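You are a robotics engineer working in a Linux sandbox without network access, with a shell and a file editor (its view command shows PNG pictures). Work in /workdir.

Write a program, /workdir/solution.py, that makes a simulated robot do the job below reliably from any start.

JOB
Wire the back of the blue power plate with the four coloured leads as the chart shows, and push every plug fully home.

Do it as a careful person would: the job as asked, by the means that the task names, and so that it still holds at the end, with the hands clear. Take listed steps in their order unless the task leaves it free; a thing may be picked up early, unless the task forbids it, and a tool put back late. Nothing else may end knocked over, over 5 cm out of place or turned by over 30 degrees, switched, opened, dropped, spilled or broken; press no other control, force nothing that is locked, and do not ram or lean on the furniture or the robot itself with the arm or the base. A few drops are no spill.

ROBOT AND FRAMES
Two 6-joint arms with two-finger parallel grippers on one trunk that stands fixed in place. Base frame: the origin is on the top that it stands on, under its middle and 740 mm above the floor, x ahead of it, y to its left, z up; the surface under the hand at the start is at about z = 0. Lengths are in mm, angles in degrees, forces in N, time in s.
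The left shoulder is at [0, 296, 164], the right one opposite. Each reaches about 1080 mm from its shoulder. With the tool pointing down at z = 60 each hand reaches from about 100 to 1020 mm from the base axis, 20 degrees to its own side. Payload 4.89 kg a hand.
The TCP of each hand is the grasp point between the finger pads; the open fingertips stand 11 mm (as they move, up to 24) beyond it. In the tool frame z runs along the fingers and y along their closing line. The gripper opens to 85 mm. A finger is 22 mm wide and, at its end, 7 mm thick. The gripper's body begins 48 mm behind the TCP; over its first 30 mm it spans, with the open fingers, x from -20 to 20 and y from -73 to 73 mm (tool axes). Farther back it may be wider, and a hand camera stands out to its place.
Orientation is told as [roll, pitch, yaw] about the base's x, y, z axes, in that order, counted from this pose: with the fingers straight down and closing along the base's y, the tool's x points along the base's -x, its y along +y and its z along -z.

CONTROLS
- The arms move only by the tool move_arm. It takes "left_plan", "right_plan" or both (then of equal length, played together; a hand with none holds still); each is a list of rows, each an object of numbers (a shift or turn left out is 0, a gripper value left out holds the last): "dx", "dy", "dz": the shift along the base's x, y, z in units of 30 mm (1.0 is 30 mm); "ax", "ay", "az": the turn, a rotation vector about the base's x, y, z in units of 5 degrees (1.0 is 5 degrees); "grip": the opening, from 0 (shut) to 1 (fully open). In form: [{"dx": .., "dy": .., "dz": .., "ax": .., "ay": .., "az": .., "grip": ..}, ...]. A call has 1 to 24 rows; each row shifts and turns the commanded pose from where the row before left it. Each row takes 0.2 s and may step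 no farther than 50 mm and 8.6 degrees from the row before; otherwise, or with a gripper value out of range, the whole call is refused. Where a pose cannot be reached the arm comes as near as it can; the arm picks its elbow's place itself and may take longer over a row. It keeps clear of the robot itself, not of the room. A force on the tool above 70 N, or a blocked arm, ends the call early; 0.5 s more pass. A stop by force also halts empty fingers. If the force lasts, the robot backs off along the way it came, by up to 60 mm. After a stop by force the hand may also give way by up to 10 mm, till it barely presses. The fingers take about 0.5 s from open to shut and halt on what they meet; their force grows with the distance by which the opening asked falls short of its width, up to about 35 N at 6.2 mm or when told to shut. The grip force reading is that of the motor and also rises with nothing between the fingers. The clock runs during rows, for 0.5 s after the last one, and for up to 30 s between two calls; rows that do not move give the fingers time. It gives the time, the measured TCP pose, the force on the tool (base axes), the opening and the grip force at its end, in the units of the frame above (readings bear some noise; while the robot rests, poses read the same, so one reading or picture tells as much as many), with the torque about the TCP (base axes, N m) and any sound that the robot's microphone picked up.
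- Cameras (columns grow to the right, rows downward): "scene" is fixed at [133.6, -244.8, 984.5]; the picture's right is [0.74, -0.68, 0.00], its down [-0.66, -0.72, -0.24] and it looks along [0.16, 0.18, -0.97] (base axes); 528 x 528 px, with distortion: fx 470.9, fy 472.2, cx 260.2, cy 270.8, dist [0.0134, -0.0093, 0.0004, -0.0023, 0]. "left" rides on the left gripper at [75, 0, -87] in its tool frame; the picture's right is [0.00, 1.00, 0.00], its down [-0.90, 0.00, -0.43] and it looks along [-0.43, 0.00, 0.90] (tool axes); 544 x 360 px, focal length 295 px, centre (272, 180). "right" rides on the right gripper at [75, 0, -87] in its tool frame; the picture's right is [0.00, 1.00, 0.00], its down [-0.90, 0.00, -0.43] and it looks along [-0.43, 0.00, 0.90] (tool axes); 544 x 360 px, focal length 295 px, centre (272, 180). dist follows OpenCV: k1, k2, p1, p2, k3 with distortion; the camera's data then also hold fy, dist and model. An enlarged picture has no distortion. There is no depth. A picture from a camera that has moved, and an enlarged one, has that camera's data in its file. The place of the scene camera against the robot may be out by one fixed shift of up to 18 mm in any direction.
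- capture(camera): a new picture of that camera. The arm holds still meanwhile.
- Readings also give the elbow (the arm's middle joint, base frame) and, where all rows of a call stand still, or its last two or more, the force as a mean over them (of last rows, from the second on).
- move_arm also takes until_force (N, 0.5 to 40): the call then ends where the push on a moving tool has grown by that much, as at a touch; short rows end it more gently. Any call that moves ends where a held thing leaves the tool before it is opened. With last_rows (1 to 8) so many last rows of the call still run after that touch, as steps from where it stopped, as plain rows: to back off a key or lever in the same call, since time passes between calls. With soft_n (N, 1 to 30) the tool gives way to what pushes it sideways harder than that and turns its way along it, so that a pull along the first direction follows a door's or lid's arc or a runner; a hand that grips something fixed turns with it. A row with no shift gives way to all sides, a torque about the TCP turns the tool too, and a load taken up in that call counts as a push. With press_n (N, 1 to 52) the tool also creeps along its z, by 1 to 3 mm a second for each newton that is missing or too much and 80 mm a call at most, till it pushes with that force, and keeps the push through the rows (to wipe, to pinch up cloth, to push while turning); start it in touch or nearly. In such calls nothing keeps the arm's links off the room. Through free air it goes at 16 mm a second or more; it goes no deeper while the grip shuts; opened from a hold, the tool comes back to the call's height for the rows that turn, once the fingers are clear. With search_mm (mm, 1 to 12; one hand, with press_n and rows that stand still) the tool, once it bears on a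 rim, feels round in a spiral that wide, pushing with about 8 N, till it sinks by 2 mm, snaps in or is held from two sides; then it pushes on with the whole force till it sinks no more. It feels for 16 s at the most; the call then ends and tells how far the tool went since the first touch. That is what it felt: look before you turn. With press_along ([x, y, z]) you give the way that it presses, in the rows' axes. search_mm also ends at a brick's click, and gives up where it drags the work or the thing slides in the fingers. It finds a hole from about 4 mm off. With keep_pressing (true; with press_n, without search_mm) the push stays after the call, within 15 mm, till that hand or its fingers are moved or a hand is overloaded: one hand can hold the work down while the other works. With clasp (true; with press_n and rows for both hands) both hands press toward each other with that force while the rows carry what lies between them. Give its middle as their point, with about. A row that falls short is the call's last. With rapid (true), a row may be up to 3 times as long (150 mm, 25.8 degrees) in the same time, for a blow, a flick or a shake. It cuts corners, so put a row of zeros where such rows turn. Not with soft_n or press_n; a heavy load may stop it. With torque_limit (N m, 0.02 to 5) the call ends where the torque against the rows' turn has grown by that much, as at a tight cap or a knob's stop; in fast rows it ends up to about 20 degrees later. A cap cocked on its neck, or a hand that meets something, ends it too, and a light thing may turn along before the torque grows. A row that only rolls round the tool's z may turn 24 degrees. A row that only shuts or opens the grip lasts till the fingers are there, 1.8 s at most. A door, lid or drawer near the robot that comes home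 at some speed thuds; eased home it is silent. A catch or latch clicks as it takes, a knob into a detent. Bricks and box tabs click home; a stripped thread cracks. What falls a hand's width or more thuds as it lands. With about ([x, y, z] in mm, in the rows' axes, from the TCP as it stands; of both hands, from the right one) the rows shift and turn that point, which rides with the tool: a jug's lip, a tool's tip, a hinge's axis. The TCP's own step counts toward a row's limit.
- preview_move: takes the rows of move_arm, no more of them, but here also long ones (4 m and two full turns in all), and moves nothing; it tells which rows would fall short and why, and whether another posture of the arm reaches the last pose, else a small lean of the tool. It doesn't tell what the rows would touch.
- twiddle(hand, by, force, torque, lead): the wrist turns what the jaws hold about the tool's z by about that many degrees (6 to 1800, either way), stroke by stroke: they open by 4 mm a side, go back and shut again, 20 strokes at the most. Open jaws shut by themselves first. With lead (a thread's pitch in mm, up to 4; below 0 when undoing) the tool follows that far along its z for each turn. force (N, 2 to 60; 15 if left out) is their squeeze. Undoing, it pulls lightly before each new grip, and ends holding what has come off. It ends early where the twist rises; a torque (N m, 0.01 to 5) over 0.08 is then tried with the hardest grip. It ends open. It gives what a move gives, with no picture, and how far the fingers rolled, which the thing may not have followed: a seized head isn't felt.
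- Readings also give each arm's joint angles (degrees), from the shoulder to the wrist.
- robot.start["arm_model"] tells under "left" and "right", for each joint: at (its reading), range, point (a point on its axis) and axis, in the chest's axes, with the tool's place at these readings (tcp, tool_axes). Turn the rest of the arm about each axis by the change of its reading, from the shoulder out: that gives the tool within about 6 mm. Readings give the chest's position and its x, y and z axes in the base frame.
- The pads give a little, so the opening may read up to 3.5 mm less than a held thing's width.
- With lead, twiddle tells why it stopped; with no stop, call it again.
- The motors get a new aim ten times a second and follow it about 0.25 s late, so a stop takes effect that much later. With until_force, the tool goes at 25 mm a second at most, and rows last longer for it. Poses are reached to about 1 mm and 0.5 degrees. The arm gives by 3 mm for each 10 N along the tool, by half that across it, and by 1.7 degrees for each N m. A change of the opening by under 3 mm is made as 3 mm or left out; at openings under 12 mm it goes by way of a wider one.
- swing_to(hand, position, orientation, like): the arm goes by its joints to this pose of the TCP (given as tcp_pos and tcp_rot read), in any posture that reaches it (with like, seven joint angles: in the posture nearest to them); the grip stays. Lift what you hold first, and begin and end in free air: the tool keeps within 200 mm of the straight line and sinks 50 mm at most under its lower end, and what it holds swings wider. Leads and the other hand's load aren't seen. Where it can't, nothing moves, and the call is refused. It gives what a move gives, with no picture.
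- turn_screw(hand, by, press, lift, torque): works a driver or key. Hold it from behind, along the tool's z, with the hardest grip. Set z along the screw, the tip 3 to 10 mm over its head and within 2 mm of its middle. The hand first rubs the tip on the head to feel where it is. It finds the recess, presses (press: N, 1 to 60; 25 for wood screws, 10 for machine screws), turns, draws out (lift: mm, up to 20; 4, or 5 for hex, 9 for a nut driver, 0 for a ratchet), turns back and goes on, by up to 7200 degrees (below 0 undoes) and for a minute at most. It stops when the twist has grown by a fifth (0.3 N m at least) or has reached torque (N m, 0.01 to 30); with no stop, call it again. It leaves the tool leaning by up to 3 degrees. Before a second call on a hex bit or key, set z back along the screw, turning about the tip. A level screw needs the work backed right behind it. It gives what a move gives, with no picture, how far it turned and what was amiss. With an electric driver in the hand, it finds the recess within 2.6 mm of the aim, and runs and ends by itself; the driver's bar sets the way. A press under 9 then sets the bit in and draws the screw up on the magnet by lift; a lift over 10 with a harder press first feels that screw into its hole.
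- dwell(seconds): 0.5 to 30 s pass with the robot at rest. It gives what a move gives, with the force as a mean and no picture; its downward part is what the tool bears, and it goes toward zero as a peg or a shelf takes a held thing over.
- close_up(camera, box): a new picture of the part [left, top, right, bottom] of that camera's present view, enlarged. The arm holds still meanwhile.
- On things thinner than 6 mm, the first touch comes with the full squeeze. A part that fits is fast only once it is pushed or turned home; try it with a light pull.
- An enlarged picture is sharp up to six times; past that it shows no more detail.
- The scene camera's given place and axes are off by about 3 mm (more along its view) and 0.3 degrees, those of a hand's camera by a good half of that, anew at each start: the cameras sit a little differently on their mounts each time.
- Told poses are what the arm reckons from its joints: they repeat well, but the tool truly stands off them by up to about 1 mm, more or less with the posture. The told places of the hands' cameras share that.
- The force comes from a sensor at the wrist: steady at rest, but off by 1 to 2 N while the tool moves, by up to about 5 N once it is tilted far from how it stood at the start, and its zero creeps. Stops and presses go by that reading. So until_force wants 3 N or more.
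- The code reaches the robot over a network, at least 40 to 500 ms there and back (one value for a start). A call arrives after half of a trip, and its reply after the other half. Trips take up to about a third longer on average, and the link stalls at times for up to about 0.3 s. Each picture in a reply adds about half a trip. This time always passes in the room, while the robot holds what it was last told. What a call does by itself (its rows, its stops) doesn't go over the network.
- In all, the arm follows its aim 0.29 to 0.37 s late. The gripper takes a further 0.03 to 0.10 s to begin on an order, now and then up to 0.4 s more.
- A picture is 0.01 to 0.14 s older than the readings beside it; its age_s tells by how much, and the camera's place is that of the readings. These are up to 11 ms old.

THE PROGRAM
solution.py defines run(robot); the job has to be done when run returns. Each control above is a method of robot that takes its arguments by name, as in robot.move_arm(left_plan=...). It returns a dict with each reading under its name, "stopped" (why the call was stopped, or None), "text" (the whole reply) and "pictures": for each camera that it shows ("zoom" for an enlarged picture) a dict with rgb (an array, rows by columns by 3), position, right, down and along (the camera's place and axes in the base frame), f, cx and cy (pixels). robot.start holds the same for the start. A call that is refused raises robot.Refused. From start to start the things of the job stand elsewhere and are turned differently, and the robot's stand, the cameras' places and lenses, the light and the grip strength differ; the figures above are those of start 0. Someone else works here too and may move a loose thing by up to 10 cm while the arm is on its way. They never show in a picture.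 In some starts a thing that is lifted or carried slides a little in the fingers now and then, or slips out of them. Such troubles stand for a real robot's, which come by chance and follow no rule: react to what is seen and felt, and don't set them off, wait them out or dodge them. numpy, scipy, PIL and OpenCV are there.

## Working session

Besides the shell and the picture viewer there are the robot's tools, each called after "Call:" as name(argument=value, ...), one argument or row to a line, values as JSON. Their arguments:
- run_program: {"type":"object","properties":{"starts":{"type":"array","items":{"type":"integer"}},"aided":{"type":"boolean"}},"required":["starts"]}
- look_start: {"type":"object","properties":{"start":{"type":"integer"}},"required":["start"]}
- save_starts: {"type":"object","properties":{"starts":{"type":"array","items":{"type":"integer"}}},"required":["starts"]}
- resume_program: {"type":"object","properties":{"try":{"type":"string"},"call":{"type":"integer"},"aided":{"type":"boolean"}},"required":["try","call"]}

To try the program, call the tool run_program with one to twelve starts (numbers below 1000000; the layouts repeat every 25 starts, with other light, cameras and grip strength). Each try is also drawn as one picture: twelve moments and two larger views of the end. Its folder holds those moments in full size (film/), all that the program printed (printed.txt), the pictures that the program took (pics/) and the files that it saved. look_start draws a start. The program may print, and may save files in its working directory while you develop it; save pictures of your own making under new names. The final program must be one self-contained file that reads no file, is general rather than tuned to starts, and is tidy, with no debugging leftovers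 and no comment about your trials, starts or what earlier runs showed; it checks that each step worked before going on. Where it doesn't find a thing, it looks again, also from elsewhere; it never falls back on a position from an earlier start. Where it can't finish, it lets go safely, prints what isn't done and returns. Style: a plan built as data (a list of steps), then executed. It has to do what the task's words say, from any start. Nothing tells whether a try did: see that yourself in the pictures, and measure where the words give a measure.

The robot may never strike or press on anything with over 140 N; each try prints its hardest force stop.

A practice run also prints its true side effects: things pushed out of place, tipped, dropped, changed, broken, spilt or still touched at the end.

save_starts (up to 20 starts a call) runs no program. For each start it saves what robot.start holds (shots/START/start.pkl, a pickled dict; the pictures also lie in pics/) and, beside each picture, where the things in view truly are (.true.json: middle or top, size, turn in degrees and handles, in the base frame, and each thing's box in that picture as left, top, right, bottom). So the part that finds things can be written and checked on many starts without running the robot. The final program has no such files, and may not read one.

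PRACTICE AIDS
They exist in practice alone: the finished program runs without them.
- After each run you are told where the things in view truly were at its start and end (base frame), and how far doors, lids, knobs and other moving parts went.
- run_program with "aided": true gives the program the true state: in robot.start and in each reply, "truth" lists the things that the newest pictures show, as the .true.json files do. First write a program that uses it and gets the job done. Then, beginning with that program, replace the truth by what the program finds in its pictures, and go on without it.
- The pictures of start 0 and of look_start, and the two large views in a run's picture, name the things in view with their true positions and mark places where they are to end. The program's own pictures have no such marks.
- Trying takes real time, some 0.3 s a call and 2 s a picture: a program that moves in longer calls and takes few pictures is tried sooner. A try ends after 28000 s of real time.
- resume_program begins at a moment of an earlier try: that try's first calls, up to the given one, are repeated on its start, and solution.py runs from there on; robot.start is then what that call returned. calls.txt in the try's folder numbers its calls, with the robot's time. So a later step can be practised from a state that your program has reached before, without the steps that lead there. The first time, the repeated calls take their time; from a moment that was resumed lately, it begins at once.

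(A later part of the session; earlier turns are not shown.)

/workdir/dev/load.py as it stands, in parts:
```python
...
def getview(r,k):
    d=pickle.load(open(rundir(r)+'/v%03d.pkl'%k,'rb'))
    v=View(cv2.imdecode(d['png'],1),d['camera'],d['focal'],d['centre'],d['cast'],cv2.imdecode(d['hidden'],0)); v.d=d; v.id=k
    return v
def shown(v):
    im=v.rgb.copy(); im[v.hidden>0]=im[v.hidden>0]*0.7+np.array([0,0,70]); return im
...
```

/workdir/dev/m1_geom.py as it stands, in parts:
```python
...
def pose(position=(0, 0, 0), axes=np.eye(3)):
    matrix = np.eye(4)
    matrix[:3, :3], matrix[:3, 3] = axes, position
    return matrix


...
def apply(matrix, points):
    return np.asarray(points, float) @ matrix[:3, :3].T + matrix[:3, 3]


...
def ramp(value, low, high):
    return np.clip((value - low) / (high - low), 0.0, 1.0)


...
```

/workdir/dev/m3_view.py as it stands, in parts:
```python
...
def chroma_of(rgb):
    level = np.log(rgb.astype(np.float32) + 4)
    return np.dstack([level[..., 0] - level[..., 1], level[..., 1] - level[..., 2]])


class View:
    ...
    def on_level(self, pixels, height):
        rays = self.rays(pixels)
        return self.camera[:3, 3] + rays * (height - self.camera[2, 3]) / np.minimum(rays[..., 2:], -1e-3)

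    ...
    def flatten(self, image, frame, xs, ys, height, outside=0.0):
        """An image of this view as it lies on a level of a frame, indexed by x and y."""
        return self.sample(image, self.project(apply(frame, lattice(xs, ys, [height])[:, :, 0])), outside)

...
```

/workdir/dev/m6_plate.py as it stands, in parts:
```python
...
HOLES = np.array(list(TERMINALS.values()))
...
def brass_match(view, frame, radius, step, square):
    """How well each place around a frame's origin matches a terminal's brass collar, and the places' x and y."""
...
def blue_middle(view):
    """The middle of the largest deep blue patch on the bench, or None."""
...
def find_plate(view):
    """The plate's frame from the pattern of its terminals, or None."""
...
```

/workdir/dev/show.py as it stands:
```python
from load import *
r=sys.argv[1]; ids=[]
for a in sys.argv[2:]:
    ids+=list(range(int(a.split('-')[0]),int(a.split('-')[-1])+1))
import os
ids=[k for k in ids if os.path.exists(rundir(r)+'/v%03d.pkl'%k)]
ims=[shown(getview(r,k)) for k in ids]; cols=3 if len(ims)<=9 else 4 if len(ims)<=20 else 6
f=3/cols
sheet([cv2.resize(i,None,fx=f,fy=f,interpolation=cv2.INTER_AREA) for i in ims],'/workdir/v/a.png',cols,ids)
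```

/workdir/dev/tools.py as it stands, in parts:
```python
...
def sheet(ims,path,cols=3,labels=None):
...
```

```bash
cd /workdir/dev; grep "PULL\|mv r\|view" ../runs/025_start141/log.txt | cut -c1-150; python3 show.py 025_start141 0-8
```

```text
 658.6 c333 w153    mv r 5 {'until_force': 9} [488.0, 2.8, 119.7] [-0.1, -6.0, 7.4] F [0.0, -0.1, -0.6] [0.04, -0.01, -0.02] o 4.0
 658.6 c333 w153 PULL (-66, 130, 120) 9 True True [-67. 130. 120.] 4.0
 665.4 c336 w163    view 0 left [156.06  57.08 193.76] [ 0.57 -0.34 -0.75] 971
 681.4 c339 w192    mv r 10 {'until_force': 11} [482.6, 212.5, 180.8] [-0.3, -5.9, 7.5] F [-1.3, -4.0, -3.0] [0.0, -0.01, 0.04] o 4.0 stopped in row 8
 681.4 c339 w192 PULL (-330, 120, 200) 11 True False [-276.  121.  181.] 4.0
 691.4 c340 w214    mv r 8 {'until_force': 12} [468.0, -2.3, 122.8] [-0.1, -6.0, 7.4] F [0.0, 0.0, 0.2] [0.01, 0.0, -0.01] o 4.0
 691.4 c340 w214 PULL (-60, 110, 120) 12 True True [-61. 111. 123.] 4.0
 697.3 c343 w223    view 1 left [154.34  50.95 193.25] [ 0.58 -0.33 -0.74] 546
 719.9 c347 w261    mv r 14 {'until_force': 11} [476.3, -282.0, 178.1] [0.6, -5.9, 7.2] F [-1.5, 3.3, -3.7] [0.18, -0.01, -0.04] o 4.0 stopped in row 
 719.9 c347 w261 PULL (330, 130, 200) 11 True False [218. 124. 178.] 4.0
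 727.7 c348 w278    mv r 7 {'until_force': 12} [465.7, -123.8, 122.4] [0.0, -6.1, 7.3] F [-0.5, -0.7, 0.0] [0.12, -0.09, 0.01] o 4.0
 727.7 c348 w278 PULL (60, 110, 120) 12 True True [ 60. 111. 122.] 4.0
 731.8 c351 w284    view 2 left [155.15  52.17 192.25] [ 0.58 -0.34 -0.74] 545
 753.2 c354 w325    mv r 14 {'until_force': 11} [482.4, 265.1, 201.4] [0.0, -6.1, 7.3] F [-0.1, -0.9, -0.1] [0.1, -0.04, 0.01] o 4.0
 753.2 c354 w325 PULL (-330, 120, 200) 11 True True [-329.  120.  202.] 4.0
 765.5 c355 w351    mv r 10 {'until_force': 12} [467.5, -4.0, 121.6] [0.0, -6.1, 7.2] F [0.1, 0.4, 0.0] [-0.05, 0.02, 0.0] o 4.0
 765.5 c355 w351 PULL (-60, 110, 120) 12 True True [-59. 110. 122.] 4.0
 771.4 c358 w359    view 3 left [155.05  51.87 192.96] [ 0.57 -0.34 -0.75] 546
 796.4 c362 w401    mv r 14 {'until_force': 11} [478.2, -342.0, 189.7] [0.8, -5.9, 6.9] F [-1.8, 5.4, -3.6] [0.29, -0.11, -0.11] o 4.5 stopped in row 
 796.4 c362 w401 PULL (330, 130, 200) 11 True False [278. 127. 189.] 4.5
 806.6 c363 w423    mv r 8 {'until_force': 12} [465.9, -124.4, 121.6] [0.0, -6.2, 7.5] F [0.0, -0.3, -0.3] [0.04, -0.02, -0.01] o 4.0
 806.6 c363 w423 PULL (60, 110, 120) 12 True True [ 61. 111. 122.] 4.0
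 810.7 c366 w428    view 4 left [154.64  50.96 191.34] [ 0.58 -0.34 -0.74] 543
 826.9 c369 w459    mv r 12 {'until_force': 11} [465.4, -123.2, 381.6] [0.1, -6.2, 7.4] F [-1.5, 1.9, -7.7] [0.07, -0.07, -0.02] o 4.0 stopped in row 
 826.9 c369 w459 PULL (60, 110, 450) 11 True False [ 60. 110. 382.] 4.0
 830.6 c372 w464    view 5 left [183.52 143.08 204.88] [ 0.52 -0.63 -0.57] 295
```

View /workdir/v/a.png

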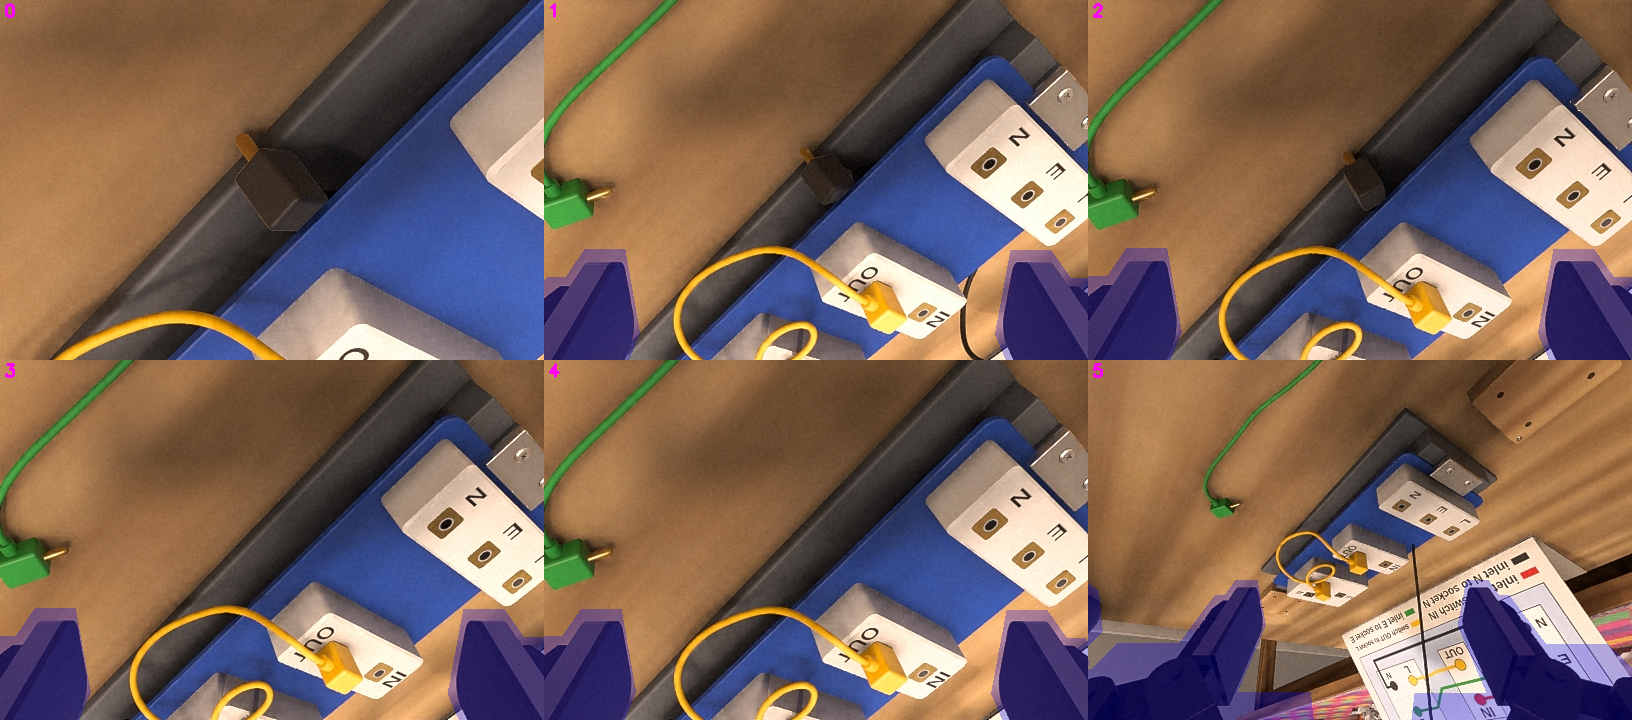

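```bash
cd /workdir/dev; sed -n 26,90p m6_plate.py; for r in 120 141; do grep -v " mv " ../runs/022_start$r/log.txt | head -22 | cut -c1-150; done; cat > d4.py <<'E'
from load import *
ims=[shown(getview('022_start120',k)) for k in (0,4,5)]+[shown(getview('022_start141',k)) for k in (0,5,6,7,8,9)]
sheet(ims,'../v/a.png',3,list(range(9)))
E
python3 d4.py
```

```text
def blue_middle(view):
    """The middle of the largest deep blue patch on the bench, or None."""
    xs, ys = np.arange(50, 750, 4.0), np.arange(-1000, 700, 4.0)
    blue = view.flatten(view.mask("blue") * (1 - view.hidden), np.eye(4), xs, ys, 30)
    share = cv2.GaussianBlur(blue, (0, 0), 18)
    i, j = np.unravel_index(share.argmax(), share.shape)
    return np.array([xs[i], ys[j], SOCKET_TOP]) if share[i, j] > 0.02 else None


def find_plate(view):
    """The plate's frame from the pattern of its terminals, or None."""
    middle = blue_middle(view)
    if middle is None:
        return None
    match, axis = brass_match(view, pose(middle), 180, 1.0, False)
    peaks = np.argwhere((match > 0.5) & (match == ndimage.maximum_filter(match, 15)))
    peaks = middle[:2] + axis[peaks[np.argsort(-match[tuple(peaks.T)])[:24]]]
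    best, plate = 4.0, None
    for (a, b), (c, d) in itertools.product(itertools.permutations(peaks[:12], 2), itertools.combinations(HOLES[:, :2], 2)):
        if distance(c, d) > 60 and abs(distance(a, b) - distance(c, d)) < 4:
            axes = turn(UP * (bearing(b - a) - bearing(d - c)))
            frame = pose([*((a + b) / 2 - axes[:2, :2] @ (c + d) / 2), 0], axes)
            hits = ramp(cdist(apply(frame, HOLES)[:, :2], peaks).min(axis=1), 6, 1).sum()
            if hits > best:
                best, plate = hits, frame
    return plate


def terminal_pixel(view, plate, hole, radius=7):
    """Where a bare terminal shows in a view, or None if it is covered or out of sight."""
    frame = plate @ pose(hole)
    if not view.shows(apply(frame, box_corners((-8, -8, 0), (8, 8, 0)))).all():
        return None
    match, axis = brass_match(view, frame, radius, 0.25, True)
    if match.max() < 0.8:
        return None
    i, j = ndimage.center_of_mass(np.maximum(0, match - match.max() + 0.04))
    return view.project(apply(frame, [axis[0] + 0.25 * i, axis[0] + 0.25 * j, 0]))


def calibrate(views, plate):
    """The plate's frame and how the camera truly sits on its mount, from the terminals seen from several sides."""
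    seen = [(k, hole, terminal_pixel(view, plate, hole, 15)) for k, view in enumerate(views) for hole in HOLES]
    seen = [sighting for sighting in seen if sighting[2] is not None]
    if len(seen) < 8:
        raise Setback("too few terminals show")
    spread = np.concatenate([[2.5] * 3, [0.25] * 3, [30, 30, 0.7, 0.1, 0.1, 10], [0.35] * (3 * len(views))])

    def unpack(x):
        return pose(x[:3], turn(x[3:6])), plate @ pose(x[6:9], turn(x[9:12])), x[12:].reshape(-1, 3)

    def errors(x):
        trim, frame, slides = unpack(x)
        back = [view.camera @ inverse(trim) @ inverse(view.camera) @ frame for view in views]
        misses = np.array([views[k].project(apply(back[k], hole) + slides[k]) - pixel for k, hole, pixel in seen]) / 0.25
        return np.concatenate([(misses / (1 + misses ** 2 / 9) ** 0.25).ravel(), x / spread])

    result = least_squares(errors, np.zeros(len(spread)), x_scale=spread)
    note("calibration", len(seen), result.x, "rms", 0.25 * np.std(result.fun[:2 * len(seen)]))  #D
    return unpack(result.x)[:2]
   0.0 c0 w0 STEP raise the arms
   6.7 c2 w4 STEP find the plate
   9.5 c5 w6    view 0 left [317.4   0.2 470. ] [ 0.  0. -1.] 295
  11.3 c8 w8    view 1 left [350.2   0.7 566.8] [ 0. -0. -1.] 295
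  13.9 c11 w11    view 2 left [ 350.5 -299.9  567.3] [ 0.  0. -1.] 295
  17.0 c14 w14    view 3 left [349.6 300.1 566.8] [ 0.  0. -1.] 295
  21.8 c19 w18    view 4 right [ 349.5 -599.5  567.4] [-0. -0. -1.] 295
  21.8 c19 w18 SETBACK the plate is not in sight
  21.8 c19 w18 STEP find the plate
  25.5 c22 w22    view 5 right [317.1   1.1 470.3] [ 0. -0. -1.] 295
  25.5 c22 w22 STEP calibrate the left hand
  33.6 c27 w28    view 6 left [340.5   2.4 309.6] [-0.  0. -1.] 406
  36.5 c30 w31    view 7 left [197.8 -79.9 360. ] [ 0.41  0.24 -0.88] 549
  40.6 c33 w34    view 8 left [483.4  84.8 360.6] [-0.41 -0.24 -0.88] 550
  49.0 c37 w40    view 9 left [ 423.3 -140.8  360.2] [-0.23  0.41 -0.88] 550
  49.0 c37 w41 calibration 32 [ 1.66  0.21 -2.06  0.01 -0.06  0.07  3.97  0.36  0.17  0.02  0.01 -0.21 -0.21 -0.05 -0.05  0.2  -0.09  0.2   0.09  0.03
  49.0 c37 w41 hand left plate [341.25  -1.75   0.17] -79.25 offset [0. 0. 0.] cast [0.07 0.09]
  49.0 c37 w41 STEP calibrate the right hand
  60.3 c42 w50    view 10 right [340.9  -1.4 310.6] [ 0.  0. -1.] 408
  63.7 c45 w54    view 11 right [483.1 -83.8 360.1] [-0.41  0.23 -0.88] 549
  68.6 c48 w58    view 12 right [ 258.4 -144.4  360.1] [ 0.24  0.41 -0.88] 550
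  73.7 c51 w62    view 13 right [423.2 141.2 359.8] [-0.23 -0.4  -0.88] 550
   0.0 c0 w0 STEP raise the arms
   7.3 c2 w4 STEP find the plate
  10.8 c5 w7    view 0 left [365.9 -52.4 470.1] [-0. -0. -1.] 295
  13.0 c8 w10    view 1 left [350.1  -0.1 567.2] [ 0. -0. -1.] 295
  16.0 c11 w13    view 2 left [ 349.6 -300.1  566.6] [ 0. -0. -1.] 295
  19.4 c14 w16    view 3 left [349.1 299.5 566.6] [ 0. -0. -1.] 295
  24.8 c19 w20    view 4 right [ 350.  -600.1  566.6] [-0. -0. -1.] 295
  24.8 c19 w21 SETBACK the plate is not in sight
  24.8 c19 w21 STEP find the plate
  28.6 c22 w24    view 5 right [366.1 -52.  470. ] [-0. -0. -1.] 295
  28.6 c22 w24 STEP calibrate the left hand
  36.9 c27 w30    view 6 left [355.3 -64.6 310.3] [-0. -0. -1.] 407
  40.2 c30 w34    view 7 left [497.7  18.6 360.7] [-0.41 -0.23 -0.88] 550
  44.8 c33 w38    view 8 left [ 212.1 -146.7  360.2] [ 0.41  0.23 -0.88] 550
  49.8 c36 w42    view 9 left [ 437.5 -206.5  360.3] [-0.24  0.41 -0.88] 549
  49.8 c36 w42 calibration 27 [-0.7  -1.9  -2.43  0.1  -0.15 -0.02 -2.5   0.57 -0.04 -0.01 -0.07  0.09  0.22 -0.03  0.13 -0.14 -0.08  0.11 -0.11  0.06
  49.8 c36 w42 hand left plate [356.23 -61.52  -0.04] -91.07 offset [0. 0. 0.] cast [0.15 0.14]
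  49.8 c36 w42 STEP calibrate the right hand
  59.7 c41 w49    view 10 right [356.9 -61.5 309.6] [-0. -0. -1.] 407
  63.0 c44 w52    view 11 right [ 438.4 -205.   359.6] [-0.23  0.41 -0.88] 549
  68.0 c47 w56    view 12 right [438.7  82.3 359.9] [-0.23 -0.41 -0.88] 550
  76.7 c51 w61    view 13 right [521.8 -61.3 360.3] [-0.47 -0.   -0.88] 550
```

View /workdir/v/a.png

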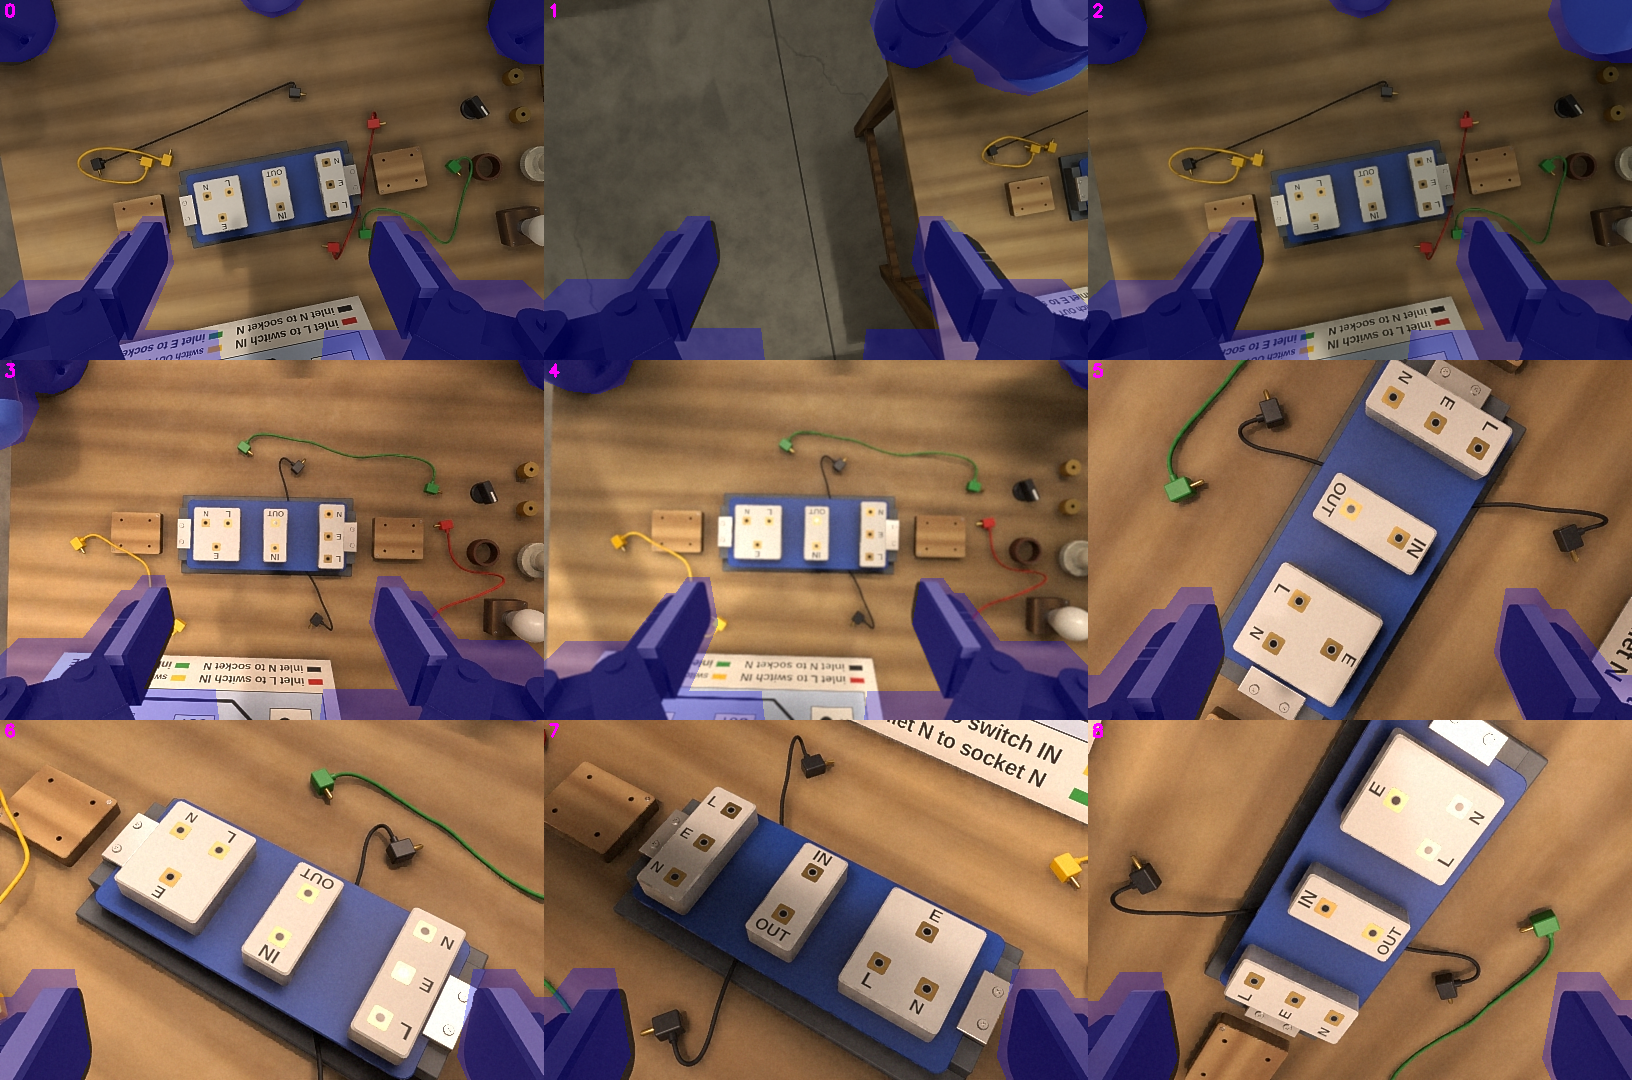

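```bash
cd /workdir/dev; cat > d4.py <<'E'
from load import *
for d in sorted(glob.glob('/workdir/runs/02[12]*')):
    r=d.split('/')[-1]; plate=pickle.load(open(d+'/bench.pkl','rb'))[0]; v=getview(r,0)
    middle=blue_middle(v); match, axis = brass_match(v, pose(middle), 180, 1.0, False)
    peaks = np.argwhere((match > 0.5) & (match == ndimage.maximum_filter(match, 15))); order=np.argsort(-match[tuple(peaks.T)]); P=middle[:2]+axis[peaks[order]]
    D=cdist(apply(plate,HOLES)[:,:2],P)
    print(r[-3:],(middle-plate[:3,3])[:2].round(),len(P),np.where(D.min(1)<8,D.argmin(1),-1),match[tuple(peaks[order][D.argmin(1)].T)],find_plate(v) is not None)
E
python3 d4.py; sed -n 1,60p m3_view.py
```

```text
103 [ 6. 16.] 19 [4 5 9 1 0 3 2 6] [0.63 0.62 0.53 0.77 0.87 0.64 0.73 0.6 ] True
104 [-2. 15.] 14 [3 2 6 7 0 4 1 5] [0.66 0.66 0.61 0.61 0.79 0.62 0.76 0.62] True
108 [ 8. 19.] 17 [2 4 6 1 0 5 8 9] [0.61 0.6  0.58 0.69 0.83 0.59 0.56 0.55] True
110 [ 1. 11.] 12 [7 5 6 1 0 4 2 3] [0.64 0.7  0.67 0.79 0.79 0.72 0.77 0.73] True
113 [ 2. 18.] 16 [1 4 5 2 0 6 3 7] [0.67 0.65 0.64 0.66 0.74 0.6  0.65 0.58] True
114 [ 4. 11.] 19 [6 5 7 1 0 4 2 3] [0.64 0.64 0.63 0.74 0.85 0.65 0.72 0.66] True
116 [ 6. 17.] 17 [4 7 6 1 0 3 2 5] [0.72 0.58 0.65 0.82 0.87 0.74 0.77 0.71] True
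117 [-0. 12.] 17 [12  9  7  3  2  4  0  1] [0.53 0.54 0.56 0.62 0.63 0.62 0.66 0.64] True
118 [ 2. 12.] 18 [3 4 8 1 0 5 2 6] [0.68 0.68 0.59 0.78 0.88 0.65 0.7  0.64] True
119 [ 5. 19.] 17 [ 4 10  8  1  0  2  3  5] [0.61 0.52 0.55 0.79 0.89 0.71 0.65 0.58] True
121 [11. 14.] 18 [3 6 9 1 0 4 2 5] [0.63 0.56 0.53 0.76 0.87 0.63 0.69 0.6 ] True
122 [ 2. 19.] 19 [3 2 5 1 0 7 4 6] [0.72 0.74 0.67 0.79 0.89 0.63 0.69 0.63] True
115 [ 1. 20.] 17 [2 4 5 1 0 7 3 8] [0.69 0.64 0.63 0.8  0.89 0.58 0.65 0.58] True
120 [-3. 30.] 12 [-1 -1 10  3  0 -1  2 -1] [0.53 0.5  0.5  0.54 0.85 0.55 0.55 0.55] False
123 [ 3. 26.] 14 [2 7 6 1 0 8 3 5] [0.59 0.56 0.57 0.66 0.82 0.55 0.59 0.57] True
124 [ 1. 14.] 17 [3 7 6 2 0 5 1 4] [0.73 0.63 0.69 0.76 0.84 0.7  0.76 0.71] True
125 [30. 31.] 12 [ 1  5  4 10  0  3  2 -1] [0.59 0.55 0.57 0.52 0.66 0.58 0.58 0.58] True
126 [ 1. 17.] 18 [8 3 5 1 0 4 2 7] [0.61 0.64 0.63 0.77 0.85 0.63 0.76 0.62] True
128 [-1.  8.] 18 [2 6 3 5 0 4 1 8] [0.72 0.63 0.68 0.66 0.82 0.67 0.75 0.59] True
131 [15. 26.] 18 [-1  5  7  1  0  6  3 10] [0.54 0.54 0.53 0.67 0.85 0.53 0.56 0.52] True
135 [2. 8.] 19 [6 4 7 1 0 2 3 5] [0.67 0.69 0.63 0.75 0.8  0.74 0.71 0.67] True

# ---------------------------------------------------------------- pictures

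WOOD_CHROMA = np.array([0.175, 0.29])       # log(R/G), log(G/B) of the bench in neutral light


def disk(radius):
    size = 2 * max(1, int(round(radius))) + 1
    return cv2.getStructuringElement(cv2.MORPH_ELLIPSE, (size, size))


def chroma_of(rgb):
    level = np.log(rgb.astype(np.float32) + 4)
    return np.dstack([level[..., 0] - level[..., 1], level[..., 1] - level[..., 2]])


class View:
    """A picture with the pose of its camera (axes: right, down, along) and its colour cast."""

    def __init__(self, rgb, camera, focal, centre, cast=(0.0, 0.0), hidden=None):
        self.rgb, self.camera, self.focal, self.cast = rgb, camera, focal, np.array(cast, np.float32)
        self.centre = np.array(centre, float)
        self.hidden = np.zeros(rgb.shape[:2], np.uint8) if hidden is None else hidden

    def project(self, points):
        local = (np.asarray(points, float) - self.camera[:3, 3]) @ self.camera[:3, :3]
        return self.centre + self.focal * local[..., :2] / np.maximum(local[..., 2:], 5.0)

    def rays(self, pixels):
        local = (np.asarray(pixels, float) - self.centre) / self.focal
        return unit(local @ self.camera[:3, :2].T + self.camera[:3, 2])

    def on_level(self, pixels, height):
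        rays = self.rays(pixels)
        return self.camera[:3, 3] + rays * (height - self.camera[2, 3]) / np.minimum(rays[..., 2:], -1e-3)

    def scale(self, point):
        """Pixels per mm at this point."""
        return self.focal / max(5.0, float((point - self.camera[:3, 3]) @ self.camera[:3, 2]))

    def sample(self, image, pixels, outside=0.0):
        grid = np.asarray(pixels, np.float32)
        values = cv2.remap(image.astype(np.float32, copy=False), grid.reshape(len(grid), -1, 2), None,
                           cv2.INTER_LINEAR, borderValue=(outside,) * 3)
        return values.reshape(grid.shape[:-1] + image.shape[2:])

    def shows(self, points):
        return self.sample(self.hidden, self.project(np.atleast_2d(points)), 1.0) < 0.5

    def paint(self, mask, points, value=1):
        """Fill the outline of a convex body."""
        outline = cv2.convexHull(np.round(self.project(points) * 8).astype(np.int32))
        return cv2.fillConvexPoly(mask, outline, value, shift=3)

    def hide(self, points):
        """Mark a convex body as blocking the view, if it is in front of the camera."""
        if np.all((points - self.camera[:3, 3]) @ self.camera[:3, 2] > 5):
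            self.paint(self.hidden, points)

    def flatten(self, image, frame, xs, ys, height, outside=0.0):Traceback (most recent call last):
  File "/workdir/dev/d4.py", line 5, in <module>
    peaks = np.argwhere((match > 0.5) & (match == ndimage.maximum_filter(match, 15))); order=np.argsort(-match[tuple(peaks.T)]); P=middle[:2]+axis[peaks[order]]
                                                                                                                                   ~~~~~~^^^^
TypeError: 'NoneType' object is not subscriptable
```

```bash
cd /workdir/dev; sed -n 60,103p m3_view.py; cat > d4.py <<'E'
from load import *
def bm(view, frame, radius, step):
    axis, near = (step * np.arange(-round(r / step), round(r / step) + 1) for r in (radius + 8, 8))
    x, y = np.abs(np.meshgrid(near, near))
    collar = ramp(np.hypot(x, y), 8, 5)
    gold = np.clip(chroma_of(view.rgb)[..., 1], -0.2, 0.9)
    match = cv2.matchTemplate(view.flatten(gold, frame, axis, axis, 0), collar.astype(np.float32), cv2.TM_CCOEFF_NORMED)
    return match, axis[len(near) // 2:-(len(near) // 2)]
for d in sorted(glob.glob('/workdir/runs/022*')):
    r=d.split('/')[-1]; plate=pickle.load(open(d+'/bench.pkl','rb'))[0]; v=getview(r,0)
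    middle=v.on_level(v.centre,50); match, axis = bm(v, pose(middle), 250, 1.0)
    peaks = np.argwhere((match > 0.5) & (match == ndimage.maximum_filter(match, 15))); order=np.argsort(-match[tuple(peaks.T)]); P=middle[:2]+axis[peaks[order]]
    D=cdist(apply(plate,HOLES)[:,:2],P)
    print(r[-3:],(middle-plate[:3,3])[:2].round(),len(P),np.where(D.min(1)<8,D.argmin(1),-1),match[tuple(peaks[order][D.argmin(1)].T)],match[tuple(peaks[order][9])].round(2))
E
python3 d4.py
```

```text
    def flatten(self, image, frame, xs, ys, height, outside=0.0):
        """An image of this view as it lies on a level of a frame, indexed by x and y."""
        return self.sample(image, self.project(apply(frame, lattice(xs, ys, [height])[:, :, 0])), outside)

    def crop(self, point, radius, scale):
        """The part around a point, resampled to so many pixels per mm."""
        factor, size = scale / self.scale(point), int(2 * radius * scale)
        offset = size / 2 - factor * self.project(point)
        warp = np.array([[factor, 0, offset[0]], [0, factor, offset[1]]])
        rgb = cv2.GaussianBlur(self.rgb, (0, 0), max(0.6, 0.6 / factor))
        return View(cv2.warpAffine(rgb, warp, (size, size), borderMode=cv2.BORDER_REPLICATE), self.camera,
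                    self.focal * factor, self.centre * factor + offset, self.cast,
                    cv2.warpAffine(self.hidden, warp, (size, size), flags=cv2.INTER_NEAREST, borderValue=1))

    def mask(self, colour):
        """How much each pixel looks like the named material, from 0 to 1."""
        warm, gold = np.moveaxis(chroma_of(self.rgb) - self.cast, 2, 0)
        light = self.rgb.max(axis=2).astype(np.float32)
        if colour == "red":
            return ramp(warm, 0.5, 0.75) * ramp(warm - gold, 0.35, 0.55)
        if colour == "green":
            return ramp(warm, -0.1, -0.35) * ramp(gold, -0.05, 0.15)
        if colour == "yellow":
            glare = ramp(self.rgb[..., 1].astype(np.float32), 228, 250)
            return ramp(gold + 0.25 * glare, 0.45, 0.7) * ramp(warm, 0.6, 0.45) * ramp(warm, -0.25, -0.1)
        if colour == "brass":
            return ramp(gold, 0.05, 0.2) * ramp(warm, 0.7, 0.45) * ramp(warm, -0.3, -0.1)
        if colour == "blue":
            return ramp(gold, -0.3, -0.5) * ramp(warm + gold, -0.6, -0.8)
        if colour == "white":
            return ramp(np.abs(warm + gold + 0.04), 0.36, 0.2) * ramp(np.abs(warm - gold), 0.4, 0.25) * ramp(light, 120, 160)
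        small = cv2.resize(self.rgb.max(axis=2), None, fx=30 / len(light), fy=30 / len(light), interpolation=cv2.INTER_AREA)
        gloom = np.log((cv2.resize(cv2.medianBlur(small, 19), light.shape[::-1]) + np.float32(4)) / (light + 4))
        pallor = WOOD_CHROMA.sum() - warm - gold
        black = (ramp(np.maximum(gloom, 0) / 0.95 + pallor / 0.3, 0.8, 1.2) * ramp(light - 60 * ramp(pallor, 0.46, 0.53), 175, 135)
                 * ramp(pallor, 0.95, 0.75) * ramp(np.abs(warm - gold), 0.45, 0.3))
        if colour == "wood":
            return ramp(np.abs(warm - 0.19), 0.16, 0.1) * ramp(np.abs(gold - 0.3), 0.19, 0.13) * (1 - black)
        return black


def camera_of(shot):
    axes = Rotation.from_matrix(np.column_stack([shot["right"], shot["down"], shot["along"]])).as_matrix()
    return pose(shot["position"], axes)
115 [ 5. 15.] 187 [1 4 2 3 9 6 0 5] [0.96 0.94 0.95 0.95 0.75 0.93 0.96 0.93] 0.75
120 [-23.   2.] 121 [7 6 3 2 1 4 0 5] [0.84 0.85 0.88 0.89 0.89 0.88 0.91 0.86] 0.73
123 [-15.  13.] 139 [5 7 2 0 1 6 4 3] [0.94 0.93 0.95 0.95 0.95 0.93 0.94 0.94] 0.71
124 [-20. -13.] 155 [2 6 4 1 7 3 5 0] [0.96 0.93 0.96 0.97 0.93 0.96 0.95 0.97] 0.72
125 [-42. -12.] 118 [7 5 3 4 0 2 1 6] [0.88 0.9  0.91 0.9  0.95 0.91 0.92 0.89] 0.73
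126 [-18.   2.] 199 [6 3 2 5 7 4 0 1] [0.91 0.93 0.94 0.93 0.89 0.93 0.94 0.94] 0.75
128 [-33.   0.] 177 [6 5 4 2 7 0 1 3] [0.92 0.92 0.93 0.94 0.91 0.95 0.94 0.93] 0.76
131 [-1. 17.] 146 [6 3 4 0 7 2 1 5] [0.84 0.93 0.93 0.97 0.83 0.93 0.93 0.91] 0.71
135 [-36.   3.] 132 [4 2 3 6 7 5 0 1] [0.94 0.95 0.94 0.94 0.93 0.94 0.96 0.95] 0.73
141 [10.  9.] 110 [2 5 3 0 8 4 1 6] [0.88 0.87 0.88 0.95 0.76 0.87 0.91 0.86] 0.71
142 [-13.   1.] 167 [6 7 5 0 1 4 2 3] [0.93 0.92 0.93 0.96 0.96 0.93 0.95 0.94] 0.73
147 [-14.  20.] 140 [2 4 3 1 7 5 0 6] [0.94 0.93 0.94 0.95 0.87 0.93 0.96 0.93] 0.7
```

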